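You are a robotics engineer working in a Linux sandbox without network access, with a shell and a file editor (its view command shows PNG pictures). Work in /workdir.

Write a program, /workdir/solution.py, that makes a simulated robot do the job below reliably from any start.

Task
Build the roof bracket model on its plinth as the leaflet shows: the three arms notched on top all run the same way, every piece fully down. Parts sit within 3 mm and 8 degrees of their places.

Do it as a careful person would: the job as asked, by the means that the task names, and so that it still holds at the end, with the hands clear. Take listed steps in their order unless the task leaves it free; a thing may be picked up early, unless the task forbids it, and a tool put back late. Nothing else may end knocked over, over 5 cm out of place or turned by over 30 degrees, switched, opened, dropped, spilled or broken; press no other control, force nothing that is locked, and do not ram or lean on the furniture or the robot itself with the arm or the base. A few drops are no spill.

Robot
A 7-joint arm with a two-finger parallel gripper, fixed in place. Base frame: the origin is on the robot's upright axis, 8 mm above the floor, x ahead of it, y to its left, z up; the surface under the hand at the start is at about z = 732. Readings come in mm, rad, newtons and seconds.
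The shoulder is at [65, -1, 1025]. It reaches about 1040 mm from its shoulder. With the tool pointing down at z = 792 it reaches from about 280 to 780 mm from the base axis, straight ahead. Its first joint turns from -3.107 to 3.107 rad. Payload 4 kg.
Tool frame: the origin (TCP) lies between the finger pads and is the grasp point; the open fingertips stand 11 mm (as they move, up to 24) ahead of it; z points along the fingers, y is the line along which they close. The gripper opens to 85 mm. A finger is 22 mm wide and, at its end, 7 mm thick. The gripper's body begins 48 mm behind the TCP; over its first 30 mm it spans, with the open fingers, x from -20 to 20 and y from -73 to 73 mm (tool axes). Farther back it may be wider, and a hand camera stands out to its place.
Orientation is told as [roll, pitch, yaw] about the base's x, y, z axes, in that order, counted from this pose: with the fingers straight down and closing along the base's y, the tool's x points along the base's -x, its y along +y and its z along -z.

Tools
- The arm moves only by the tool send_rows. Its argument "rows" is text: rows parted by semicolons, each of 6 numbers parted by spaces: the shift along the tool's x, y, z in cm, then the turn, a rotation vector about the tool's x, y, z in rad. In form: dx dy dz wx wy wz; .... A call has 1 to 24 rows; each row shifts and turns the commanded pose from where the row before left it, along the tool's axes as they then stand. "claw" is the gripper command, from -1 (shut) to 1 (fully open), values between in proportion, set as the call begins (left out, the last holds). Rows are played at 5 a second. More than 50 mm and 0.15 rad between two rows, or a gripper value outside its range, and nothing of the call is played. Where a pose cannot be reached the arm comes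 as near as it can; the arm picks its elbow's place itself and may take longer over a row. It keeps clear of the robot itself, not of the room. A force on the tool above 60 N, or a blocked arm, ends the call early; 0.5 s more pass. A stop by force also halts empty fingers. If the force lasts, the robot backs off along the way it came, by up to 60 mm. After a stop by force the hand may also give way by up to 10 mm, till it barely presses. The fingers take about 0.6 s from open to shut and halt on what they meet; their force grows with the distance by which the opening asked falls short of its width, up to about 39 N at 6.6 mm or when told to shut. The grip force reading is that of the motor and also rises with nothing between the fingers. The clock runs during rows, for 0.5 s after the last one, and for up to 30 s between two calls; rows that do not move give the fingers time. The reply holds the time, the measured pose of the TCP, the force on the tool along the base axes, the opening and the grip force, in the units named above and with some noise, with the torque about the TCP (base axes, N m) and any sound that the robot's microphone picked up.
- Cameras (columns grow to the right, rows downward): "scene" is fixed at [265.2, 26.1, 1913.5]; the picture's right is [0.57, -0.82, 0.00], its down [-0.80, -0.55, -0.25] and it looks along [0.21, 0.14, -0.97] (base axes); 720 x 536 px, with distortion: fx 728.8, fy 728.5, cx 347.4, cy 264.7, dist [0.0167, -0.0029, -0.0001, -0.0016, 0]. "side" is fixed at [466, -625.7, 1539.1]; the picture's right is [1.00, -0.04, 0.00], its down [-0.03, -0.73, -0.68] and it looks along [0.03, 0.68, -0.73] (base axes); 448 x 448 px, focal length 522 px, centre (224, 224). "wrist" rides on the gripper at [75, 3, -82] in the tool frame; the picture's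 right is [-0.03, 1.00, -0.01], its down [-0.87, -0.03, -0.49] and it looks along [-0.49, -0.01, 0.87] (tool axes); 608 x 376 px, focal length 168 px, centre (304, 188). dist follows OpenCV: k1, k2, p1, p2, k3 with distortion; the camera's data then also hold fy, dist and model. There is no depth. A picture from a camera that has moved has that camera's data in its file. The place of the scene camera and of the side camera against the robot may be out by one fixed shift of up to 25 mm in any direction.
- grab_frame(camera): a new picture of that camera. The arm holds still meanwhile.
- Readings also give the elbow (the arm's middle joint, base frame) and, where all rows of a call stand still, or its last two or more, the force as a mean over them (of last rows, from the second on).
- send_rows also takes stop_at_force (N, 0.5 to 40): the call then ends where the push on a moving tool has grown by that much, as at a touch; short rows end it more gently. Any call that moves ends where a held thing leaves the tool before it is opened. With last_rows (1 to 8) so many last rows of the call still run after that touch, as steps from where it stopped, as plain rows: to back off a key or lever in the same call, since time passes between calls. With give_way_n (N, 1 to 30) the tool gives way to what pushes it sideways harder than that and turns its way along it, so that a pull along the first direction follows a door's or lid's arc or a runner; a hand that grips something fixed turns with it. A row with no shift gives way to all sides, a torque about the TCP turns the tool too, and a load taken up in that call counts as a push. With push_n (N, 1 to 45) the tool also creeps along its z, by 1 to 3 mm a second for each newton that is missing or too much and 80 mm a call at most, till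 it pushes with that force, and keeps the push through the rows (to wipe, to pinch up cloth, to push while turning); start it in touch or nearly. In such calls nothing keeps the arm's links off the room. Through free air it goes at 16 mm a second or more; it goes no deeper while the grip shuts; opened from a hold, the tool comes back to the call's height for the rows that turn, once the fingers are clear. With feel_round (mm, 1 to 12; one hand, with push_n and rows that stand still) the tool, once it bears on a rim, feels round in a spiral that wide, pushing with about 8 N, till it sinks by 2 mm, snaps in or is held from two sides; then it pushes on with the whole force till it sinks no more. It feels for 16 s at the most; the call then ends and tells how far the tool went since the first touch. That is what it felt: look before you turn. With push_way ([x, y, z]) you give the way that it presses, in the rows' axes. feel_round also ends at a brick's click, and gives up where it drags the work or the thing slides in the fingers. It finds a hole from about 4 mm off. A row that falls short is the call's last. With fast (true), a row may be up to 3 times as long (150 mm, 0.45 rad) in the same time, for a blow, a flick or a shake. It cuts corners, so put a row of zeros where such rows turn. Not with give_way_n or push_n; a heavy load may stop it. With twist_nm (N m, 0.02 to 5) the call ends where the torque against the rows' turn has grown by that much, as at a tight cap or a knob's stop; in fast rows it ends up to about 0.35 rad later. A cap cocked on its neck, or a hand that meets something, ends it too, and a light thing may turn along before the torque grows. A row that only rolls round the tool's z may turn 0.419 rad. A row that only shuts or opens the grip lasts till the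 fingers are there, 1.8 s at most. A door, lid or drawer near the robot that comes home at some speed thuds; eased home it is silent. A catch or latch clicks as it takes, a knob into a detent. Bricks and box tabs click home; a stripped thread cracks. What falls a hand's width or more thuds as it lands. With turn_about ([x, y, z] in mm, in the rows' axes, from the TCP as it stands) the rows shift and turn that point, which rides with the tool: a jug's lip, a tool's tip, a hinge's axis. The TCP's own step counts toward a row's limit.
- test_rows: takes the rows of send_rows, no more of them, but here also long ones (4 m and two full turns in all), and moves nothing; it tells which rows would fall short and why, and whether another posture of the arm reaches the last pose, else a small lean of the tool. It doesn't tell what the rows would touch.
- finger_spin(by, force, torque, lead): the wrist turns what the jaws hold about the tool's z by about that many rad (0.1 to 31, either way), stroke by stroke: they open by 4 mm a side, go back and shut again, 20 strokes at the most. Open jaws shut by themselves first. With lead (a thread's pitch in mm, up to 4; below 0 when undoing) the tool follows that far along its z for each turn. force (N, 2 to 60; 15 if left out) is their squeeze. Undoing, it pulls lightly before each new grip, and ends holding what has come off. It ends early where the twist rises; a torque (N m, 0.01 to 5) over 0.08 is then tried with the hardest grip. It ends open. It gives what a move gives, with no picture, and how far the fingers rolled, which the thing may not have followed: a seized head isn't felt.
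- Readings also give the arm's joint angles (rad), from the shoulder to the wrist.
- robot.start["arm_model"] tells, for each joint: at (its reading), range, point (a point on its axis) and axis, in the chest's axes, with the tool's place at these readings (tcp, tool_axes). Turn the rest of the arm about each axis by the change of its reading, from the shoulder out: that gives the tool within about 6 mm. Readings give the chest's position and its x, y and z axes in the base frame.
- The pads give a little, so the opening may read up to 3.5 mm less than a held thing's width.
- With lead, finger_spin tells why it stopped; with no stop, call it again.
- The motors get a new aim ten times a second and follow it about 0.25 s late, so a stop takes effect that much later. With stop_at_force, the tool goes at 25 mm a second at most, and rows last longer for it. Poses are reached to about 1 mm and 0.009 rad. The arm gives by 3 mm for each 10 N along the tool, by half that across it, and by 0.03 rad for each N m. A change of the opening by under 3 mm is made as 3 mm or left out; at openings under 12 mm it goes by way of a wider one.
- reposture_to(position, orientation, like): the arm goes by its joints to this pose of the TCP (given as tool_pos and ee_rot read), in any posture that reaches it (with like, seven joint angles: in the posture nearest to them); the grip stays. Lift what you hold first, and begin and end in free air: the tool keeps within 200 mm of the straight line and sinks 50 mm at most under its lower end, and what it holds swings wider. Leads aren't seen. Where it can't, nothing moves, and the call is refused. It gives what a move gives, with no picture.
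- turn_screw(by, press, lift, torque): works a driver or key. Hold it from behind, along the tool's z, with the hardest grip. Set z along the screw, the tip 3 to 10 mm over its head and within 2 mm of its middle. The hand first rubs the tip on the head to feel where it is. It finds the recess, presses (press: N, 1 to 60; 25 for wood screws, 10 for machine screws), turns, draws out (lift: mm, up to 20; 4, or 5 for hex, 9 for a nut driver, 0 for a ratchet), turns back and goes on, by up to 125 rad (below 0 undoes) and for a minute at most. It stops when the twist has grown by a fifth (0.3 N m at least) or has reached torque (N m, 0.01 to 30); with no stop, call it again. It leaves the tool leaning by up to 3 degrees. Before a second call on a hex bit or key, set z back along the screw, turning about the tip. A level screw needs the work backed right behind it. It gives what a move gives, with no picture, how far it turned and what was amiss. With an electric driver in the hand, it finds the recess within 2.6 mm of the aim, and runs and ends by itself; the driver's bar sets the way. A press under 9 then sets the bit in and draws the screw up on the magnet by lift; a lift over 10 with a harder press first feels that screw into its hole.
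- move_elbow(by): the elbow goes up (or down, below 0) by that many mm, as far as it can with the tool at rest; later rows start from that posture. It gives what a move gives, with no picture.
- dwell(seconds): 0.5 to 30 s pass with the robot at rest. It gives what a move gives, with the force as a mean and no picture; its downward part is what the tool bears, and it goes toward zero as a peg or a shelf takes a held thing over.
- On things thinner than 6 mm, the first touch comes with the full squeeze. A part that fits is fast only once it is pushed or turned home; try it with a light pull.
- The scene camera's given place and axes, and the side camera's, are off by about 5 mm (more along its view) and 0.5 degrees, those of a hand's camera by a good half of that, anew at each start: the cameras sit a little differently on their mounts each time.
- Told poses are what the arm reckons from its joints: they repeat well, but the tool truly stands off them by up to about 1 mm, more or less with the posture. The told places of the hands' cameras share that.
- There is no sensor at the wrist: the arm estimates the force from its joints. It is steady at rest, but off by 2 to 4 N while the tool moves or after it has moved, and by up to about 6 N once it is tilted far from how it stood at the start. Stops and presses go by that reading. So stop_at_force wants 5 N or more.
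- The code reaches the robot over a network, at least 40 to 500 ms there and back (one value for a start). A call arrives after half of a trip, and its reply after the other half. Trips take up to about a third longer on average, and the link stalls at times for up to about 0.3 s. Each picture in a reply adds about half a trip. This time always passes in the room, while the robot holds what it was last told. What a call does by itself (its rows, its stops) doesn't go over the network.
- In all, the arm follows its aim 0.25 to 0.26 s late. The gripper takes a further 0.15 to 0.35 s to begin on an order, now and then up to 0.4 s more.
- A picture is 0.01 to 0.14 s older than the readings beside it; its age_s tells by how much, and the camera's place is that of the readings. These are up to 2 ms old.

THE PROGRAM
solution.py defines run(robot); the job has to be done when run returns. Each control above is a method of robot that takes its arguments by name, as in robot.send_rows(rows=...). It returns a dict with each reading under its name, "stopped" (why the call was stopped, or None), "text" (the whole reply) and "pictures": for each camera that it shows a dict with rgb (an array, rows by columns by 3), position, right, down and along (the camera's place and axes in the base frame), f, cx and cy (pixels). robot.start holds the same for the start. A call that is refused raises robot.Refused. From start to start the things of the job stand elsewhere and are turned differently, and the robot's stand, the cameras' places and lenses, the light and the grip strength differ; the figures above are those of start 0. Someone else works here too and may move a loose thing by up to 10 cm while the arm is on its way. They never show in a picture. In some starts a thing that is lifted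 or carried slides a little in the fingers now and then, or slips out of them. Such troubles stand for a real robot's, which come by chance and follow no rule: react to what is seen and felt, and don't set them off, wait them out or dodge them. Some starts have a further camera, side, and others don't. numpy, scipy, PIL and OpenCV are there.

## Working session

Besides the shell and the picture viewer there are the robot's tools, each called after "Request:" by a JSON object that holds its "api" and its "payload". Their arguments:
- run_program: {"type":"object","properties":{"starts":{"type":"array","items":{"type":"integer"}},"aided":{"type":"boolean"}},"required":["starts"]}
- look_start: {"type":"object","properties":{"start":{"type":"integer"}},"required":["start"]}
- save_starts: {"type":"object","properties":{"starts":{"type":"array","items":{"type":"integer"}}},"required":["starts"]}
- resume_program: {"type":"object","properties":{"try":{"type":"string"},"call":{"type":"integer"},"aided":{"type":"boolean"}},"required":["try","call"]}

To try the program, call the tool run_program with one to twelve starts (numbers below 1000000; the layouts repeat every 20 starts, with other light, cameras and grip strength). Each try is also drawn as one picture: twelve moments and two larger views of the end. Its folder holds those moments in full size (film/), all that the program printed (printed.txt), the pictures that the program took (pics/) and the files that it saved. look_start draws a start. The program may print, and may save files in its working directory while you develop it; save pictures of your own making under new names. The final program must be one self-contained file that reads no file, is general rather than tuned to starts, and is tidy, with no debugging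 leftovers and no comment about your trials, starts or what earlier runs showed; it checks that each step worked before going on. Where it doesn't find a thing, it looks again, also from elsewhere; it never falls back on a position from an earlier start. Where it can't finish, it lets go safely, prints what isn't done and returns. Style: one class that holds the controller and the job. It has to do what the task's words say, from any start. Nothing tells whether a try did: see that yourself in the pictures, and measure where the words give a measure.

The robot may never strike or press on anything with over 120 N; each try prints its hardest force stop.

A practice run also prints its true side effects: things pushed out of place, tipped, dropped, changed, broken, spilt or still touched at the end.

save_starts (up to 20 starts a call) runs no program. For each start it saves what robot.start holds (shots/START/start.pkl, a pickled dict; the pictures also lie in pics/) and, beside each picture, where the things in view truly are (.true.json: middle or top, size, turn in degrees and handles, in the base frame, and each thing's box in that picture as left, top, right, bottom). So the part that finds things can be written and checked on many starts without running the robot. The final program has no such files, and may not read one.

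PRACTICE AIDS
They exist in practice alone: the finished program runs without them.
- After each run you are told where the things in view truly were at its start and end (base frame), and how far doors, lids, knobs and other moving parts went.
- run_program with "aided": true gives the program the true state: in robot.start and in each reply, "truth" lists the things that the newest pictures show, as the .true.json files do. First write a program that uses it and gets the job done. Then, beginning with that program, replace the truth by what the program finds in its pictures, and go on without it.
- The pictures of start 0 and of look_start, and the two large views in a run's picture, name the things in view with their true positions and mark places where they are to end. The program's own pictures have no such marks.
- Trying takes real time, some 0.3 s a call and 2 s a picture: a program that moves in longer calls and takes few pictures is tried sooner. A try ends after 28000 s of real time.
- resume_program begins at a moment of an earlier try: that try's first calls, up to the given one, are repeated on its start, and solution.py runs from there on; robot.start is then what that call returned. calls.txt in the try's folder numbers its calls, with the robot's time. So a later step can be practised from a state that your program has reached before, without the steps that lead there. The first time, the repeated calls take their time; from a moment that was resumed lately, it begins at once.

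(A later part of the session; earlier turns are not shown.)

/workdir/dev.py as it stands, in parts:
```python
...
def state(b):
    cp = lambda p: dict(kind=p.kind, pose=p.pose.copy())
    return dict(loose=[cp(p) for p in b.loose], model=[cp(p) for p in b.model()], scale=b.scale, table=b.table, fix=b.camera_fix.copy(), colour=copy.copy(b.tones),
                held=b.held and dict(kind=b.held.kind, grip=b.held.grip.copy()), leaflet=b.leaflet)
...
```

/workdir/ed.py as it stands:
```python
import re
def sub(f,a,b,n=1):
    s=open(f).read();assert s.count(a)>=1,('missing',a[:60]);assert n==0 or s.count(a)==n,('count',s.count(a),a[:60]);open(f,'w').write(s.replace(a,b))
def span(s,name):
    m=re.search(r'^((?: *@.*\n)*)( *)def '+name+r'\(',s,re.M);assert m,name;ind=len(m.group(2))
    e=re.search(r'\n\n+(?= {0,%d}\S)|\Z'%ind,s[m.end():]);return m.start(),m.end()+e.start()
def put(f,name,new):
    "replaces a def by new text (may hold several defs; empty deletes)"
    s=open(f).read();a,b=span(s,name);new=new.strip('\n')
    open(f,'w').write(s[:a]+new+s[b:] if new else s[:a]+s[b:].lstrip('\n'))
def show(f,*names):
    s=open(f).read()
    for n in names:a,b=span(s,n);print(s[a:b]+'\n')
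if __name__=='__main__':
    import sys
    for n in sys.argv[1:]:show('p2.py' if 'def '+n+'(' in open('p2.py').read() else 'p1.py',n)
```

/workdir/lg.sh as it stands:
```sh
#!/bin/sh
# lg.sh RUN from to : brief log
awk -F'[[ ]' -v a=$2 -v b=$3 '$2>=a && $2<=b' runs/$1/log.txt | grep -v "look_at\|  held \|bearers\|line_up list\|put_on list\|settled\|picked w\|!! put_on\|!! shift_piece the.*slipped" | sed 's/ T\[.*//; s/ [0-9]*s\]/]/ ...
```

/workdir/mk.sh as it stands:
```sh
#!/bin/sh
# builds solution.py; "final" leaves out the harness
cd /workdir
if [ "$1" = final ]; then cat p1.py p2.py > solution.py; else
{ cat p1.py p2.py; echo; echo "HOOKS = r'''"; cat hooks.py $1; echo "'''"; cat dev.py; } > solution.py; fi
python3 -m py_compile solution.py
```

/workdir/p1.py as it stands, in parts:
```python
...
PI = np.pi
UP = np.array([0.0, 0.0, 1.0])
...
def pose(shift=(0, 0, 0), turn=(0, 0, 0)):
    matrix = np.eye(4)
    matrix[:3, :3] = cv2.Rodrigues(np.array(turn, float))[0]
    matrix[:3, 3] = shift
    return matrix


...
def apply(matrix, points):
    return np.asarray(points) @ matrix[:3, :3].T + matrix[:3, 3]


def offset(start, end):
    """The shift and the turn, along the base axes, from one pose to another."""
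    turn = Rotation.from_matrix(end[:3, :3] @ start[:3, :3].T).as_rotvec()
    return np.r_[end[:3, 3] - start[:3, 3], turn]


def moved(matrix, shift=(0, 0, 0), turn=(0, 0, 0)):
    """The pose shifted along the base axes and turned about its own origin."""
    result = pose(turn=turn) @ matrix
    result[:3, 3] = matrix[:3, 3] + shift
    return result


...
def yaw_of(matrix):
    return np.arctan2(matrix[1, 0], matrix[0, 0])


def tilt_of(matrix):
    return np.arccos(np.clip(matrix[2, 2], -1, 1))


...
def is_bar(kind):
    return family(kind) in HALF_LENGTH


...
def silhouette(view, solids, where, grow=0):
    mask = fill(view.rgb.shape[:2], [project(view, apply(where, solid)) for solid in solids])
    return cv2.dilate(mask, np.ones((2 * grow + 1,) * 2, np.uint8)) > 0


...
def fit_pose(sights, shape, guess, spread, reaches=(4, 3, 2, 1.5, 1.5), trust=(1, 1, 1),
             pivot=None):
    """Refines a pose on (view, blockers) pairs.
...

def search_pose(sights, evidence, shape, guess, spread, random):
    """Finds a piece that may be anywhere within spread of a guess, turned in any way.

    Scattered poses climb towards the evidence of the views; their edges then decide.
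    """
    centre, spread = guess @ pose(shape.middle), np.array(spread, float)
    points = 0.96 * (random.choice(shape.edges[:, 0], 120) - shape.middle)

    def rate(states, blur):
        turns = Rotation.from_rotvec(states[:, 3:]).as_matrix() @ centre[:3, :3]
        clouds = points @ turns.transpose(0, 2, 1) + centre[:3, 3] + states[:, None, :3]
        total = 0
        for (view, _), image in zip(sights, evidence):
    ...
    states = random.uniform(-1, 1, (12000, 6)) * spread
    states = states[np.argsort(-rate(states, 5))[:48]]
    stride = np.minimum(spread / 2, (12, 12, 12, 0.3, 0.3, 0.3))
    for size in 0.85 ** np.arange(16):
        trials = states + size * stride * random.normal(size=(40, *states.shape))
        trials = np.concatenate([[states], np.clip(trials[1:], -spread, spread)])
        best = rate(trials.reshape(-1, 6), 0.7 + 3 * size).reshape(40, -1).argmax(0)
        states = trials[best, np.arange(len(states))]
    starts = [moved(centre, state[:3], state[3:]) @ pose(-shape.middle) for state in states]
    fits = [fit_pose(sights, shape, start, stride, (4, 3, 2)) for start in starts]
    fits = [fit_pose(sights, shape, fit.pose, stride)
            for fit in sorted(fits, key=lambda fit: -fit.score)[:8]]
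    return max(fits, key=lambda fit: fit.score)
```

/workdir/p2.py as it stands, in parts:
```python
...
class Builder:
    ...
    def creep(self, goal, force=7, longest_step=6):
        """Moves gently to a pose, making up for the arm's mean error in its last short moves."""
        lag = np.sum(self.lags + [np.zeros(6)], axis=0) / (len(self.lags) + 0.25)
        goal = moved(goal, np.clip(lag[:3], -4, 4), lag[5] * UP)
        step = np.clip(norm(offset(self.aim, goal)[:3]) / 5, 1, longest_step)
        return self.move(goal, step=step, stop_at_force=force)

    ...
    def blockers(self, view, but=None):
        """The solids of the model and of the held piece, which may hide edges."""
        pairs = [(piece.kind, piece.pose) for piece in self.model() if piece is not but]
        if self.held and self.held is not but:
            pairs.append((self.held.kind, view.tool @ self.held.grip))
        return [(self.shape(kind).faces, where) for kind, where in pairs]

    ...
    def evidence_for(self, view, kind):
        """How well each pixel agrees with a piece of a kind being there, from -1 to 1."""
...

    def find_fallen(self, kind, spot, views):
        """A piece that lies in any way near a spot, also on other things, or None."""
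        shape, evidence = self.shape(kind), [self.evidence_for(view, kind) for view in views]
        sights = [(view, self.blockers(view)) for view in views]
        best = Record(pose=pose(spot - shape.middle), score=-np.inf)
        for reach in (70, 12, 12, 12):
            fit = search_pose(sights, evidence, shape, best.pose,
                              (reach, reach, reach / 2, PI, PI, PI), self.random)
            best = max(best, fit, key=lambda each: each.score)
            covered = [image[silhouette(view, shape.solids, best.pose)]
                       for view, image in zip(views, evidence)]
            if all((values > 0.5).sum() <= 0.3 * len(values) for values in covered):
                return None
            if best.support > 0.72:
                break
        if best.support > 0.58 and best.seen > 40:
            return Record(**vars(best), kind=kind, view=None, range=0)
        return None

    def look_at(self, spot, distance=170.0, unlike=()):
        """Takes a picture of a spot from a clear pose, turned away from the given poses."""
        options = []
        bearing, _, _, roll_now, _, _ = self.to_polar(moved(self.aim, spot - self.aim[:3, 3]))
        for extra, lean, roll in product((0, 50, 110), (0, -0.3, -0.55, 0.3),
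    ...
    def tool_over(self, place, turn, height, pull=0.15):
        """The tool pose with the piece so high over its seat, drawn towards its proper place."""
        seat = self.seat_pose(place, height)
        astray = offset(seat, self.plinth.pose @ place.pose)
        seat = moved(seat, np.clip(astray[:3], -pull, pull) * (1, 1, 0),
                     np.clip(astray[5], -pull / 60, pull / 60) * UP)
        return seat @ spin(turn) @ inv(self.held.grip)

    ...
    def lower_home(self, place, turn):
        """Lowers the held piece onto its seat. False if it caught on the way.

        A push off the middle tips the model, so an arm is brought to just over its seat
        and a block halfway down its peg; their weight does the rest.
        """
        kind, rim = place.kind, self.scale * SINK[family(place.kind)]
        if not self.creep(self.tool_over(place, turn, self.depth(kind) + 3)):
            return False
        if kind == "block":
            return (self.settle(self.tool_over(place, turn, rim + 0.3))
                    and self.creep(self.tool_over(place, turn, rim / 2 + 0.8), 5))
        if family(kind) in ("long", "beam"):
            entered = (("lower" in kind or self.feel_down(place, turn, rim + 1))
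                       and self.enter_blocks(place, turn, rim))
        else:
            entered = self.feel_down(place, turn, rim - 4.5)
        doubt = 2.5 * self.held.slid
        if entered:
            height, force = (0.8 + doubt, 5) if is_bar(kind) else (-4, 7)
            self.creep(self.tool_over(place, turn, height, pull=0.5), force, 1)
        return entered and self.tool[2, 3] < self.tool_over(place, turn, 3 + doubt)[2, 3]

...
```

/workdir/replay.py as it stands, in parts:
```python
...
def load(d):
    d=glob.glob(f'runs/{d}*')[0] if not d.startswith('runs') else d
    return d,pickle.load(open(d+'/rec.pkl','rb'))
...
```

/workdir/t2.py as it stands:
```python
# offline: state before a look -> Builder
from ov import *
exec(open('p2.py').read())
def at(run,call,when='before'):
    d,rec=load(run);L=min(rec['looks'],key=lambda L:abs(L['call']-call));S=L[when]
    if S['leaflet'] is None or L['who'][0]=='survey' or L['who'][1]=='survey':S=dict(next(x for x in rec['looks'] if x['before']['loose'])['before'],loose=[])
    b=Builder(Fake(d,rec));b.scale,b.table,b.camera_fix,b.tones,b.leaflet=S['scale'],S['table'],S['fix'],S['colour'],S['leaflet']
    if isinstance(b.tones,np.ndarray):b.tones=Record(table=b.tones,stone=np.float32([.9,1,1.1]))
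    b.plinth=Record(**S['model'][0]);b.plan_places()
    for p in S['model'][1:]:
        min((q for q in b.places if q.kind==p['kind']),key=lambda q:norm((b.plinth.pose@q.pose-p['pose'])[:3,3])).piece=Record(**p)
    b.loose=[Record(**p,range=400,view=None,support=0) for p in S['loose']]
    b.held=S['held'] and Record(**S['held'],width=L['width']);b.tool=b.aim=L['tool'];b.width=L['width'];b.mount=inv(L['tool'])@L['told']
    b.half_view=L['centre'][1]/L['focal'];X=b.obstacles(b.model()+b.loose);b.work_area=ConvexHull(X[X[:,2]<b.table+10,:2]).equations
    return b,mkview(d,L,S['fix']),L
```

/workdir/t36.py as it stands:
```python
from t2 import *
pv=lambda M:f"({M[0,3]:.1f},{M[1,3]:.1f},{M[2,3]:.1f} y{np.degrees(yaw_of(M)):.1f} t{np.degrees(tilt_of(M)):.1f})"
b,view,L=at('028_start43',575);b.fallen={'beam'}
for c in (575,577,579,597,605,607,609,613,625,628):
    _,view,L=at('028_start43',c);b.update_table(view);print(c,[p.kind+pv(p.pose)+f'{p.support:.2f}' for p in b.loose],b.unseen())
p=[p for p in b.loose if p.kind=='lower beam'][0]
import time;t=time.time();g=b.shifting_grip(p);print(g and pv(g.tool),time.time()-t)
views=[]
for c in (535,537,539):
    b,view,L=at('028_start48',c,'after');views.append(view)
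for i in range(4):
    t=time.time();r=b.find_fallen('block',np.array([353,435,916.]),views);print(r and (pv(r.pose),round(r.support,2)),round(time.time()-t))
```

```bash
cd /workdir && grep -H " fallen " runs/02[3-8]*/log.txt | grep -v None | sed 's/runs\///; s/\/log.txt:/ /; s/np.float64//' | cut -c1-175 | head; cat > t37.py <<'E'
from t2 import *
import time
CASES=[('020_start3',611,'block',(457.5,1.1,948.6),79),('020_start3',617,'block',(622,49.9,948.8),80),('020_start3',840,'column',(542,25.6,817),116),('021_start3',550,'lower short',(437,28,769.6),16),('021_start12',148,'lower short',(545.9,251.4,879.5),0),('021_start13',139,'lower short',(592.8,23.4,872),0),('021_start13',148,'lower short',(592.8,23.4,872),0),('028_start48',539,'block',(353,435,916),25)]
CUBE=Rotation.create_group('O').as_rotvec()
def best_fit(sights,shape,starts):
    st=(12,12,12,.3,.3,.3)
    fits=[fit_pose(sights,shape,s,st,(4,3,2)) for s in starts]
    return max([fit_pose(sights,shape,f.pose,st) for f in sorted(fits,key=lambda f:-f.score)[:8]],key=lambda f:f.score)
for run,call,kind,spot,tilt in CASES[int(sys.argv[1])::2]:
    d,rec=load(run);cs=[L['call'] for L in rec['looks'] if L['call']<=call][-3:];views=[]
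    for c in cs:b,v,L=at(run,c,'before');views.append(v)
    shape,ev=b.shape(kind),[b.evidence_for(v,kind) for v in views];sights=[(v,b.blockers(v)) for v in views];out=[]
    D=lambda f:f"{np.degrees(tilt_of(f.pose)):.0f}/{f.support:.2f}/{f.score:.0f}"
    for i in range(3):
        f=search_pose(sights,ev,shape,pose(np.array(spot)-shape.middle),(70,70,35,PI,PI,PI),b.random);M=pose(shape.middle)
        a=search_pose(sights,ev,shape,f.pose,(12,12,6,PI,PI,PI),b.random)
        c=best_fit(sights,shape,[f.pose@M@pose(turn=t)@inv(M) for t in CUBE])
        u=best_fit(sights,shape,[pose((f.pose@M)[:3,3],y*UP)@inv(M) for y in np.arange(16)*PI/16])
        out.append(' '.join(map(D,(f,a,c,u))))
    print(run,call,kind,tilt,*out,sep=' | ',flush=True)
E
(python3 t37.py 0 > /tmp/a0 2>&1 & python3 t37.py 1 > /tmp/a1 2>&1; wait); cat /tmp/a0 /tmp/a1
```

```text
023_start13 [320 490s]  fallen lower long [604.95, -74.46, 765.14] ('lower long(607.6,-52.9,758.0 y177.9 t105.7)', (0.65), 'T[lower long  [0.8, 3.1, -1.9] y0.9 t90]')
023_start13 [320 490s]  fallen upper long [604.95, -74.46, 765.14] ('upper long(607.1,-52.2,757.9 y178.3 t103.7)', (0.6), 'T[lower long  [0.5, 3.5, -1.3] y1.3 t90]')
023_start13 [331 537s]  fallen upper long [606.85, -69.94, 765.14] ('upper long(606.4,-53.8,756.2 y177.7 t94.7)', (0.62), 'T[lower long  [-0.3, 1.6, -0.2] y0.7 t90]')
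024_start21 [341 539s]  fallen upper short [538.5, -80.1, 767.68] ('upper short(539.1,-80.7,805.9 y-73.7 t88.3)', (0.74), 'T[upper short [-0.3, 0.1, -0.5] y0.3 t87]')
024_start21 [357 580s]  fallen upper short [544.35, -78.04, 767.68] ('upper short(539.1,-80.7,806.1 y-74.1 t88.2)', (0.71), 'T[upper short [-0.3, 0.1, -0.3] y-0.1 t87]')
024_start21 [445 757s]  fallen upper short [537.78, -88.91, 767.68] ('upper short(539.7,-80.1,805.9 y-74.5 t88.9)', (0.71), 'T[upper short [0.5, 0.2, -0.7] y-0.5 t87]')
024_start21 [457 787s]  fallen upper short [556.48, -74.81, 806.29] ('upper short(539.1,-82.2,805.8 y-72.8 t86.5)', (0.7), 'T[upper short [-0.8, -0.1, -0.1] y1.2 t87]')
024_start21 [726 1211s]  fallen block [530.39, -148.75, 894.75] ('block(531.7,-153.0,885.2 y-159.7 t0.9)', (0.79), 'T[small beari [-0.3, 0.8, 0.1] y0.3 t0]')
024_start21 [850 1454s]  fallen block [653.53, -98.75, 767.68] ('block(628.8,-162.2,798.8 y111.4 t136.8)', (0.74), 'T?')
024_start21 [862 1479s]  fallen block [531.68, -153.18, 896.07] ('block(532.2,-153.6,885.1 y20.1 t1.4)', (0.8), 'T[small beari [-0.1, 0.4, -0.1] y0.1 t0]')
020_start3 | 611 | block | 79 | 162/0.50/69 161/0.50/68 158/0.50/66 15/0.52/65 | 171/0.47/51 21/0.38/6 171/0.48/55 10/0.45/40 | 161/0.50/70 29/0.35/3 162/0.53/79 15/0.51/63
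020_start3 | 840 | column | 116 | 115/0.78/206 115/0.78/210 115/0.78/206 10/0.31/-18 | 115/0.78/210 115/0.78/170 115/0.78/209 9/0.31/-18 | 115/0.78/209 59/0.50/90 115/0.78/210 9/0.31/-17
021_start12 | 148 | lower short | 0 | 179/0.53/134 0/0.84/381 1/0.50/155 1/0.50/154 | 179/0.53/134 179/0.53/134 1/0.50/155 1/0.50/155 | 179/0.53/133 0/0.84/382 0/0.50/158 1/0.50/155
021_start13 | 148 | lower short | 0 | 180/0.48/108 0/0.86/371 0/0.86/370 0/0.86/370 | 11/0.67/199 166/0.50/88 0/0.86/369 0/0.86/370 | 0/0.86/370 0/0.86/370 0/0.86/370 0/0.86/370
020_start3 | 617 | block | 80 | 156/0.45/37 20/0.37/-2 2/0.46/37 6/0.45/35 | 34/0.37/16 62/0.21/-54 34/0.37/15 7/0.34/-0 | 3/0.46/36 176/0.41/23 3/0.46/37 3/0.46/37
021_start3 | 550 | lower short | 16 | 167/0.47/142 13/0.58/193 167/0.47/142 8/0.28/-26 | 168/0.43/73 167/0.47/142 13/0.58/196 13/0.59/192 | 168/0.43/74 165/0.49/147 13/0.58/195 13/0.58/191
021_start13 | 139 | lower short | 0 | 179/0.57/143 0/0.85/336 0/0.85/336 0/0.85/336 | 0/0.85/336 180/0.56/141 0/0.85/336 0/0.85/336 | 0/0.85/336 0/0.85/336 0/0.85/336 0/0.85/336
028_start48 | 539 | block | 25 | 45/0.50/61 139/0.49/59 25/0.80/199 24/0.80/199 | 139/0.49/60 27/0.54/84 139/0.49/59 25/0.80/199 | 52/0.49/47 139/0.49/58 25/0.80/200 25/0.80/200
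```

```bash
cd /workdir && cat > _e.py <<'E'
from ed import *
f='p2.py'
sub('p1.py','''    starts = [moved(centre, state[:3], state[3:]) @ pose(-shape.middle) for state in states]
    fits = [fit_pose(sights, shape, start, stride, (4, 3, 2)) for start in starts]
''','''    starts = [moved(centre, state[:3], state[3:]) for state in states] + list(also)
    fits = [fit_pose(sights, shape, start @ pose(-shape.middle), stride, (4, 3, 2))
            for start in starts]
''')
sub('p1.py','guess, spread, random):','guess, spread, random, also=()):')
sub('p1.py','''    Scattered poses climb towards the evidence of the views; their edges then decide.
''','''    Scattered poses climb towards the evidence of the views. The edges then decide among
    these and any poses of the piece's middle that are also to be tried.
''')
put(f,'find_fallen','''
    def find_fallen(self, kind, spot, views):
        """A piece that lies in any way near a spot, also on other things, or None.

        A fit is often in the right spot with the wrong face up, so all faces are tried there.
        """
        shape, evidence = self.shape(kind), [self.evidence_for(view, kind) for view in views]
        sights = [(view, self.blockers(view)) for view in views]
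        guess, others = pose(spot - shape.middle), []
        for reach in (70, 12, 12):
            fit = search_pose(sights, evidence, shape, guess,
                              (reach, reach, reach / 2, PI, PI, PI), self.random, others)
            covered = [image[silhouette(view, shape.solids, fit.pose)]
                       for view, image in zip(views, evidence)]
            if all((values > 0.5).sum() <= 0.3 * len(values) for values in covered):
                return None
            guess, middle = fit.pose, fit.pose @ pose(shape.middle)
            others = [middle @ pose(turn=turn) for turn in Rotation.create_group("O").as_rotvec()]
            others += [pose(middle[:3, 3], yaw * UP) for yaw in np.arange(0, PI, 0.2)]
        if fit.support > 0.56 and fit.seen > 40:
            return Record(**vars(fit), kind=kind, view=None, range=0)
        return None
''')
E
python3 _e.py; sed -i 's/^import time;t=time.time();g=.*/import time/' t36.py; python3 t36.py | tail -4; python3 score.py 028_start47; grep "inspected\|^\[[0-9]* [0-9]*s\] pick" runs/028_start47/log.txt | sed 's/(.*//; s/nominal z [0-9.]*//; s/ [0-9]*s\]/]/' | paste - - | cut -c1-170
```

```text
('(356.3,430.1,910.1 y113.9 t24.5)', np.float64(0.8)) 12
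('(356.3,430.1,910.2 y-66.1 t24.6)', np.float64(0.8)) 12
('(356.3,430.2,910.2 y113.9 t24.7)', np.float64(0.8)) 12
('(356.3,430.1,910.1 y113.9 t24.5)', np.float64(0.8)) 12
028_start47 t992 c603 n16 BAD xy 3.1(block) z 1.2 yaw 1.0(block) tilt 0 top 1.4/0.2 | not picked6 shift_piece 7 search5  ['block sits askew in fingers']
[43] pick column	[54] picked w 46.4 exp 46.3 grip [0.17 0.37 0.01 | -0.04 0.42 0.20] q3 -0.22
[70]  inspected [0.20 -0.36 0.00 | -0.00 0.00 -0.10]  T[model colum [-1.3, 0.3, -0.2] y0.9 t0]	[70] pick cap
[81] picked w 57.3 exp 56.82 grip [0.53 0.45 -0.70 | -0.04 0.02 -0.10] q3 -0.1	[97]  inspected [-0.30 -0.67 0.20 | -0.00 0.00 0.35]  T[large cap b [-1.5, -0.3, -0.1] y0.3
[97] pick lower short	[108] picked w 21.1 exp 21.04 grip [-0.56 -0.51 -0.67 | 0.01 -0.37 0.20] q3 0.16
[124]  inspected [-0.39 -0.69 0.41 | 0.00 0.00 -0.53]  T[lower short [-1.5, -0.4, -0.2] y0.5 t0]	[124] pick upper short
[127] pick upper short	[139] picked w 21.1 exp 21.04 grip [-0.24 0.32 0.19 | -0.01 0.11 -0.11] q3 -0.49
[156]  inspected [-0.10 0.01 0.20 | -0.00 -0.00 -0.08]  T[lower short [-0.7, 0.3, -0.4] y-0.1 t0]	[156] pick block
[170] picked w 33.9 exp 33.67 grip [0.04 0.30 -0.70 | -0.01 -0.29 0.00] q3 -0.22	[185]  inspected [-0.49 0.46 0.15 | -0.00 0.00 -0.06]  T[small beari [-1.7, 0.1, -1.1] y-
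[185] pick block	[196] picked w 33.9 exp 33.67 grip [0.68 0.25 -0.51 | -0.01 -0.07 -0.02] q3 0.02
[211]  inspected [2.24 -0.41 0.14 | 0.00 -0.00 -0.02]  T[small beari [-1.3, -0.6, -1.1] y-0.0 t0]	[211] pick block
[222] picked w 33.9 exp 33.67 grip [1.23 0.28 -0.38 | -0.01 0.16 -0.03] q3 0.24	[237]  inspected [-0.33 0.12 0.16 | -0.00 0.00 -0.29]  T[small beari [-1.2, 1.0, -1.0] y-0
[237] pick block	[248] picked w 33.9 exp 33.67 grip [1.16 0.33 -0.07 | 0.01 -0.22 0.04] q3 0.32
[269]  inspected [1.13 0.81 0.12 | 0.00 -0.00 -0.32]  T[small beari [-0.8, 0.3, -1.1] y-0.3 t0]	[269] pick lower long
[280] picked w 21.1 exp 21.04 grip [0.98 0.41 -1.15 | -0.01 -0.28 -0.09] q3 0.38	[296]  inspected [-2.11 0.10 0.13 | 0.00 0.00 -0.08]  T[lower long  [-1.3, -0.0, -0.3] y-
[296] pick upper long	[307] picked w 21.1 exp 21.04 grip [-0.68 -0.36 -0.18 | 0.01 0.10 0.13] q3 0.4
[329]  inspected [1.10 0.94 0.26 | 0.00 -0.00 0.18]  T[lower long  [-1.2, 0.5, -0.2] y0.2 t0]	[409] pick block
[420] picked w 33.9 exp 33.67 grip [0.65 0.28 -0.83 | -0.01 -0.07 -0.00] q3 -0.5	[439]  inspected [2.77 -0.36 0.16 | -0.00 -0.00 -0.13]  T[small beari [-1.5, -0.8, -0.9] 
[439] pick block	[450] picked w 33.9 exp 33.67 grip [-0.91 -0.20 0.06 | 0.02 -0.12 -0.04] q3 -0.3
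[469]  inspected [-0.62 -0.86 0.12 | -0.00 -0.00 0.67]  T[small beari [-1.3, 0.7, -0.9] y0.7 t0]	[469] pick block
[480] picked w 33.9 exp 33.67 grip [-0.52 -0.26 -1.06 | 0.00 0.07 0.01] q3 -0.17	[504]  inspected [2.41 1.05 0.14 | -0.00 0.00 0.35]  T[small beari [-0.7, -0.1, -0.9] y0.
[504] pick block	[516] picked w 33.9 exp 33.67 grip [0.27 0.24 -0.58 | -0.00 -0.06 0.02] q3 -0.47
[532]  inspected [-1.53 1.62 0.07 | -0.00 -0.00 0.20]  T[small beari [-1.4, -0.1, -1.0] y0.2 t0]	[532] pick lower beam
[545] picked w 21.1 exp 21.04 grip [0.56 0.28 0.01 | -0.01 -0.03 0.24] q3 -0.14	[563]  inspected [-0.96 1.42 0.39 | 0.00 -0.00 -0.05]  T[lower roof  [-0.4, 0.7, -0.7] y-0
[563] pick upper beam	[576] picked w 21.1 exp 21.04 grip [-0.64 -0.32 0.43 | 0.01 -0.14 0.25] q3 0.45
[602]  inspected [0.76 1.21 0.23 | 0.00 0.00 -0.37]  T[lower roof  [-0.1, 0.1, -0.9] y-0.4 t0]	
```

```bash
cd /workdir && cat score.py | cut -c1-260; cat t29.py | cut -c1-260; python3 score.py 025 | cut -c1-100; python3 score.py 027 | cut -c1-100;python3 score.py 028 | cut -c1-100
```

```text
# python3 score.py RUNPREFIX : final truth against the places
import sys,glob,re
from replay import *
exec(open('p1.py').read())
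NAMES={'model column':'column','large cap block':'cap','small bearing block':'block','lower short arm':'lower short','upper short arm':'upper short','lower long arm':'lower long','upper long arm':'upper long','lower roof beam':'lower beam','upper roof beam':'u
for d in sorted(glob.glob(f'runs/{sys.argv[1]}*'),key=lambda d:(d[:8],int(d.split('start')[1]))):
    try:d,rec=load(d)
    except Exception as e:print(d,'no rec',e);continue
    S=rec['looks'][-1]['after'];s=S['scale'];log=open(d+'/log.txt').read()
    R=[r for n,k,r in rec['calls'] if not isinstance(r,str)];T=[r['truth'] for r in R if r.get('truth')]
    out=f"{d[5:]} t{max(r.get('t',0) for r in R):.0f} c{len(R)} n{len(S['model'])-1}"
    if T and S['model']:
        T=T[-1];P=S['model'][0]['pose'].copy();pl=[t for t in T if 'plinth' in t['name']]
        if pl:P[:2,3]=np.clip(P[:2,3],np.array(pl[0]['centre'][:2])-.5,np.array(pl[0]['centre'][:2])+.5)
        places=[('column',0,0,32),('cap',0,0,87)];z=107
        for tier in HALF_LENGTH:
            places+=[('lower '+tier,0,0,z),('upper '+tier,PI/2,0,z)]
            if tier in PEG_AT:z+=28;places+=[('block',i*PI/2,PEG_AT[tier],z) for i in range(4)];z+=13
        E=[]
        for k,y,o,z in places[:-1]:
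            Q=P@spin(y)@pose(s*np.array([o,0,z]));c=apply(Q,shape_of(k,round(s,4)).middle)
            C=[t for t in T if NAMES.get(t['name'])==k]
            if not C:E.append((k,99,99,99,99));continue
            t=min(C,key=lambda t:norm(t['centre']-c));e=t['centre']-c
            E.append((k,norm(e[:2]),e[2],abs(np.degrees(wrap(np.radians(t['yaw'])-yaw_of(Q),symmetry(k)))),t['tilt']))
        w=[max(E,key=lambda e:abs(e[i])) for i in(1,2,3,4)]
        ok=all(np.hypot(e[1],e[2])<3.3 and e[3]<8 and e[4]<4 for e in E) and len(S['model'])==17
        out+=' BAD' if len(S['model'])<17 else f" {'OK ' if ok else 'BAD'} xy {w[0][1]:.1f}({w[0][0]}) z {w[1][2]:.1f} yaw {w[2][3]:.1f}({w[2][0]}) tilt {w[3][4]}"
    if len(S['model'])==17:
        o=offset(S['model'][0]['pose']@spin(PI/2)@pose((0,0,189*s)),S['model'][-1]['pose']);out+=f" top {norm(o[:2]):.1f}/{o[2]:.1f}"
    out+=' |'+' resurvey'*(log.count('cal 15')>1)+''.join(f' {k}{log.count(k)}' for k in('SLID','CATCH','EARS','square_block','not picked','shift_piece ','search','fallen','REFUSED','Traceback') if k in log)
    print(out,f"slips{log.count('left the tool')}"*('left the tool' in log),list(dict.fromkeys(l[9:].strip('.\n').replace('the ','') for l in open(d+'/printed.txt') if l.startswith('S') and 'slipped' not in l))[:7] or '')
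# drift of each tier against the plinth, radial / tangential as seen from the robot: truth and belief
import sys,glob
from replay import *
exec(open('p1.py').read())
A=[];B=[];N=[]
for d in sorted(sum([glob.glob(f'runs/{p}*') for p in sys.argv[1:]],[])):
    d,rec=load(d);S=rec['looks'][-1]['after']
    if len(S['model'])<17:continue
    T=[r['truth'] for n,k,r in rec['calls'] if not isinstance(r,str) and r.get('truth')][-1]
    c=lambda *w:np.mean([t['centre'] for t in T if any(x in t['name'] for x in w)],axis=0)
    P=c('plinth');bl=sorted([t['centre'] for t in T if 'bearing' in t['name']],key=lambda c:c[2])
    if len(bl)<8:continue
    R=spin(-np.arctan2(P[1],P[0]-65))
    A.append(apply(R,np.array([c('column'),c('cap'),c('short'),np.mean(bl[:4],0),c('long'),np.mean(bl[4:],0),c('beam')])-P)[:,:2])
    M=np.array([p['pose'][:3,3] for p in S['model']])
    B.append(apply(R,np.array([M[1],M[2],M[3:5].mean(0),M[5:9].mean(0),M[9:11].mean(0),M[11:15].mean(0),M[15],M[0]])-P)[:,:2]);N.append(d[6:8]+d[14:])
A=np.array(A);B=np.array(B);np.set_printoptions(precision=2,suppress=True,linewidth=150)
print(len(A),'column cap short bl long bl beam (plinth)');print('true mean',A.mean(0).T,'sd',A.std(0).T,sep='\n');print('belief-true mean',(B[:,:7]-A).mean(0).T,B[:,7].mean(0),'sd',(B[:,:7]-A).std(0).T,B[:,7].std(0),sep='\n')
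for n,a,b in zip(N,A,B):
    if norm(a[5])>1.3:print(n,'true',np.round(a[[0,1,2,4,5]],1).tolist(),'bel',np.round(b[[7,0,1,2,4,5]],1).tolist())
025_start23 t712 c516 n16 OK  xy 1.4(block) z 2.0 yaw 0.7(cap) tilt 0 top 1.4/0.2 | CATCH1  
025_start24 t770 c538 n16 OK  xy 1.1(cap) z 0.6 yaw 0.1(column) tilt 0 top 0.8/0.1 | not picked4 sea
025_start25 t762 c537 n16 OK  xy 1.3(block) z 1.3 yaw 0.5(upper short) tilt 0 top 0.8/0.4 | not pick
025_start26 t1091 c596 n16 OK  xy 2.0(block) z -0.8 yaw 0.7(block) tilt 0 top 1.6/0.2 | SLID3 shift_
025_start27 t1052 c638 n16 OK  xy 1.8(block) z -0.7 yaw 0.0(upper short) tilt 0 top 1.0/0.4 | SLID5 
025_start28 t727 c537 n16 OK  xy 1.1(lower beam) z -0.7 yaw 0.6(block) tilt 0 top 0.3/0.2 | shift_pi
025_start29 t741 c508 n16 OK  xy 2.4(block) z 1.0 yaw 1.3(block) tilt 0 top 0.9/0.1 | shift_piece 1 
025_start30 t815 c586 n16 OK  xy 2.0(block) z 1.2 yaw 0.7(block) tilt 0 top 0.9/0.1 | not picked1 sh
027_start31 t911 c521 n16 OK  xy 2.2(block) z -0.8 yaw 0.7(block) tilt 0 top 3.0/0.0 | shift_piece 1
027_start32 t748 c529 n16 OK  xy 2.5(block) z 1.6 yaw 1.0(column) tilt 0 top 0.5/0.2 | shift_piece 1
027_start34 t2813 c1636 n10 BAD | SLID4 CATCH1 square_block4 not picked4 shift_piece 5 search16 fall
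027_start35 t918 c568 n16 OK  xy 1.3(block) z -1.2 yaw 0.0(block) tilt 0 top 1.0/0.3 | not picked2 s
027_start36 t728 c529 n16 OK  xy 2.0(block) z 1.2 yaw 0.9(block) tilt 0 top 1.4/0.0 | SLID1 not pick
027_start37 t859 c616 n16 OK  xy 1.5(block) z -1.7 yaw 0.1(block) tilt 0 top 1.0/0.1 | not picked2 s
027_start38 t870 c611 n16 OK  xy 1.2(block) z 1.3 yaw 1.5(column) tilt 0 top 0.1/0.2 | square_block1
027_start39 t1008 c693 n16 OK  xy 1.3(block) z 1.5 yaw 1.2(column) tilt 0 top 1.0/0.1 | square_block
027_start40 t782 c556 n16 OK  xy 1.9(block) z 0.6 yaw 1.2(column) tilt 0 top 0.7/0.1 | CATCH1 shift_
027_start41 t850 c544 n16 OK  xy 2.8(block) z 1.7 yaw 2.1(column) tilt 0 top 1.0/0.1 | CATCH2 shift_
027_start42 t778 c530 n16 OK  xy 1.4(block) z -2.5 yaw 0.6(column) tilt 0 top 1.2/0.2 |  ['plinth is
027_start53 t738 c541 n16 BAD xy 1.1(block) z 6.3 yaw 0.6(block) tilt 0 top 0.3/0.2 | square_block1 
028_start34 t1312 c817 n6 BAD | not picked1 search10 fallen15  ['upper long does not go down', "bloc
028_start37 t754 c559 n16 OK  xy 1.8(block) z -0.8 yaw 0.9(block) tilt 0 top 1.6/0.1 | not picked2 s
028_start39 t771 c547 n16 OK  xy 1.0(lower long) z 1.6 yaw 0.2(block) tilt 0 top 0.7/0.2 | not picke
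028_start43 t1300 c714 n14 BAD | SLID1 CATCH3 search6 slips1 ['block sits askew in fingers', 'block 
028_start44 t759 c486 n16 OK  xy 1.1(block) z -0.8 yaw 1.0(column) tilt 0 top 0.3/0.1 |  
028_start45 t776 c555 n16 OK  xy 1.2(block) z -1.2 yaw 0.5(block) tilt 0 top 0.8/0.2 | not picked1 s
028_start46 t29 c22 n-1 |  ['arm fell short of a pose']
028_start47 t992 c603 n16 BAD xy 3.1(block) z 1.2 yaw 1.0(block) tilt 0 top 1.4/0.2 | not picked6 sh
028_start48 t1784 c1031 n12 BAD | SLID1 CATCH3 search12 fallen20  ['column does not go down', 'block
028_start49 t850 c538 n16 OK  xy 1.8(block) z -1.0 yaw 1.2(block) tilt 0 top 1.7/0.1 | SLID1 shift_p
028_start50 t893 c619 n16 OK  xy 1.5(block) z 0.7 yaw 0.8(block) tilt 0 top 0.6/0.3 | SLID1 CATCH1 s
028_start53 t714 c523 n16 OK  xy 1.1(block) z -0.5 yaw 0.9(block) tilt 0 top 0.4/0.1 | not picked1 s
```

```bash
cd /workdir && python3 t29.py 025 027 028 | cut -c1-220; cat > t38.py <<'E'
from t2 import *
d,rec=load(sys.argv[1]);S=rec['looks'][-1]['after'];s=S['scale']
T=[r['truth'] for n,k,r in rec['calls'] if not isinstance(r,str) and r.get('truth')][-1]
b,_,_=at(sys.argv[1],9999,'after');pl=[t for t in T if 'plinth' in t['name']][0];P=b.plinth.pose.copy();P[:2,3]=pl['centre'][:2];print(pl['centre'],pl['yaw'],b.plinth.pose[:3,3],np.degrees(yaw_of(P)))
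for p in b.places[:-1]:
    c=apply(P@p.pose,b.shape(p.kind).middle);t=min([t for t in T if p.kind[:5] in t['name'] or p.kind[:5] not in('lower','upper')],key=lambda t:norm(t['centre']-c))
    print(p.kind,np.round(t['centre']-c,1)[:2],np.round(offset(b.plinth.pose@p.pose,p.piece.pose)[:2],1),end='; ')
E
python3 t38.py 028_start47; echo; python3 t38.py 027_start41; echo;  python3 t38.py 027_start31
```

```text
27 column cap short bl long bl beam (plinth)
true mean
[[-0.03 -0.21 -0.12 -0.18 -0.38 -0.41 -0.54]
 [-0.02 -0.07 -0.01  0.08 -0.11 -0.04 -0.02]]
sd
[[0.52 0.62 0.7  0.79 0.93 0.91 0.91]
 [0.42 0.59 0.63 0.65 0.78 0.76 0.69]]
belief-true mean
[[-0.12 -0.03  0.02 -0.23 -0.11 -0.24 -0.35]
 [-0.1   0.06 -0.02  0.04 -0.1  -0.01 -0.1 ]]
[-0.27 -0.03]
sd
[[0.6  0.57 0.66 0.52 0.66 0.59 0.83]
 [0.64 0.52 0.65 0.56 0.82 0.57 0.67]]
[0.66 0.56]
2526 true [[0.0, 0.0], [0.0, 0.0], [0.0, 0.0], [0.7, 0.7], [1.2, 0.9]] bel [[-0.1, 0.2], [-0.3, 0.5], [0.0, 0.3], [-0.1, 0.2], [1.4, 0.4], [0.9, 1.0]]
2529 true [[1.0, 0.3], [-0.3, 1.0], [-0.4, 1.5], [-0.4, 1.5], [-0.6, 1.4]] bel [[0.4, -0.0], [0.7, -0.5], [0.3, -0.1], [-0.5, 0.7], [-1.2, 0.1], [-0.7, 0.9]]
2530 true [[0.0, 0.0], [0.6, -0.8], [0.6, -0.8], [-0.2, -1.4], [0.1, -1.5]] bel [[0.4, -0.7], [0.2, -0.4], [0.5, -0.5], [1.1, -0.7], [0.5, -2.4], [0.3, -1.8]]
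2731 true [[0.0, 0.0], [-0.5, -0.9], [-0.5, -0.9], [-1.0, -1.7], [-0.8, -1.9]] bel [[-0.6, -0.8], [-0.5, -0.9], [-1.1, -1.5], [-1.0, -1.3], [-1.0, -2.7], [-1.5, -2.9]]
2732 true [[0.0, 0.0], [-0.9, 0.5], [-1.6, 0.3], [-1.1, 0.0], [-1.4, 0.5]] bel [[0.4, 0.6], [0.4, 0.6], [-0.0, 0.7], [-0.4, 1.4], [-0.7, 1.2], [-1.2, 0.9]]
2736 true [[0.0, 0.0], [-1.4, -0.3], [-1.1, 0.1], [-1.7, 1.0], [-1.6, 0.7]] bel [[-0.4, -0.1], [-0.5, -0.5], [-1.1, -0.6], [-0.7, 0.4], [-1.4, 0.5], [-1.7, 1.1]]
2741 true [[-1.0, -0.3], [-1.0, -0.3], [-1.1, 0.2], [-1.7, 0.6], [-1.5, 0.6]] bel [[-0.8, -0.9], [-0.7, -1.0], [-1.5, -1.1], [-2.4, -0.7], [-2.8, -0.9], [-2.3, -0.0]]
2847 true [[-0.4, -0.9], [-1.3, -0.5], [-1.3, -0.5], [-3.1, 0.4], [-3.1, 0.4]] bel [[-1.8, 0.2], [-1.8, -0.3], [-1.4, -0.6], [-2.6, 0.0], [-3.5, 0.9], [-3.5, 1.2]]
[591.0, 250.0, 763.0] -45.0 [589.25803314 249.37497127 741.44704534] 44.98411135308668
column [-0. -1.] [ 0.2 -0.4]; cap [-1. -1.] [ 0.7 -0.5]; lower short [-1. -1.] [-0.9 -0.9]; upper short [-1. -1.] [-0.3  0. ]; block [-1.7 -0.7] [-0.7 -0.1]; block [-2.3 -0.7] [-1.6 -0.5]; block [-2.3 -1.3] [-1.7 -1.1]; block [-1.7 -1.3] [-1.  -0.9]; lower long [-3. -1.] [-1.7 -0.2]; upper long [-3. -1.] [-1.9  0. ]; block [-2.5 -0.5] [-1.6  0.4]; block [-3.5 -0.5] [-2.4  0.8]; block [-3.5 -1.5] [-2.8 -0.2]; block [-2.5 -1.5] [-1.1 -0.3]; lower beam [-3. -1.] [-2.1 -0.8]; 
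[579.0, -137.0, 768.0] 104.0 [ 577.97710364 -137.61299541  747.65331698] 14.111726974338481
column [-1.  0.] [ 0.1 -0.1]; cap [-1.  0.] [-0.7 -0. ]; lower short [-1.  0.] [-1.9  0.2]; upper short [-1.  1.] [-1.   0.9]; block [-0.   0.2] [-0.3  0.5]; block [-1.2  2. ] [-0.9  2.2]; block [-1.  -0.2] [-0.8  0.4]; block [-0.8  0. ] [-0.4  0.2]; lower long [-1.  1.] [-2.2 -0.2]; upper long [-2.  1.] [-1.6  1.1]; block [-0.4  1.3] [-0.5  0.7]; block [-2.3  1.6] [-1.5  2.3]; block [-1.6  0.7] [-1.7  0.8]; block [-0.7  0.4] [-1.2  0.8]; lower beam [-2.  1.] [-1.9  0.2]; 
[530.0, 271.0, 758.0] -53.0 [529.88955682 269.9912418  737.86067593] 37.31469603157539
column [ 0. -0.] [ 0.2 -0. ]; cap [ 0. -1.] [-0.1 -0.8]; lower short [ 0. -1.] [ 0.4 -0.5]; upper short [ 0. -1.] [-0.6 -0.8]; block [ 0.4 -1.4] [ 0.1 -1.2]; block [-0.6 -0.6] [-0.8 -0.9]; block [ 0.6 -1.6] [ 0.  -1.4]; block [-0.4 -0.4] [-0.9 -1.1]; lower long [ 0. -2.] [ 0.3 -1.8]; upper long [ 0. -2.] [ 0.9 -1.8]; block [ 0.7 -2. ] [ 0.3 -2.4]; block [ 0.  -1.3] [ 0.5 -1.9]; block [ 0.3 -2. ] [ 0.1 -2.3]; block [-0.  -2.7] [ 0.4 -2.5]; lower beam [ 0. -2.] [-0.2 -2.8]; 
```

```bash
cd /workdir && cat > _e.py <<'E'
from ed import *
f='p2.py'
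sub(f,'np.clip(astray[5], -pull / 60, pull / 60)','np.clip(astray[5], -pull / 100, pull / 100)')
sub(f,'''            height, force = (0.8 + doubt, 5) if is_bar(kind) else (-4, 7)
            self.creep(self.tool_over(place, turn, height, pull=0.5), force, 1)
''','''            height, pull, force = (0.8 + doubt, 1.0, 5) if is_bar(kind) else (-4, 0.5, 7)
            self.creep(self.tool_over(place, turn, height, pull), force, 1)
''')
E
python3 _e.py; ./mk.sh; awk 'length>100' p1.py p2.py; ./lg.sh 028_start43 300 556 120 200 | grep -v "inspected\|home True\|at release\|entered" | head -30
```

```text
[312]  STOP stopped in row 4: the force on the tool changed by as much as was aske [553.5, -23.0, 929.1] [-0.4, 0.4, 1.6
[312]  CATCH  block
[312]  home False block push 1.6
[314] check_model
[320]  twist -0.11 -0.2
[320] set_down
[323]  STOP stopped in row 7: the force on the tool changed by as much as was aske [485.4, 223.9, 782.8] [-1.5, -0.5, 1.
[328] pick block(485.0,224.1,749.5 y135.2 t0.0) block(485.0,224.2,779.9 y135.2 t180.0)
[357] pick block(540.1,-237.3,749.4 y152.3 t0.0) block(540.1,-237.3,779.8 y-27.7 t180.0)
[385] pick lower long(544.4,375.5,749.2 y83.4 t0.0) lower long(547.6,403.1,790.3 y83.4 t180.0)
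[412] pick upper long(636.4,-413.9,749.5 y120.7 t0.0) upper long(649.3,-435.7,791.5 y-59.3 t172.0)
[442] pick block(661.5,-238.1,749.6 y81.2 t0.0) block(661.5,-238.1,780.0 y-98.8 t180.0)
[472] pick block(400.5,-238.7,749.5 y170.0 t0.0) block(400.5,-238.7,779.9 y-10.0 t180.0)
[500] pick block(343.8,329.2,749.5 y55.3 t0.0) block(343.8,329.2,779.9 y55.3 t180.0)
[528] pick block(325.6,462.5,749.4 y1.2 t0.0) block(325.6,462.5,779.8 y1.2 t180.0)
[555] pick lower beam(366.8,1.0,749.4 y100.9 t0.0) lower beam(359.5,39.2,791.5 y100.9 t172.0)
```

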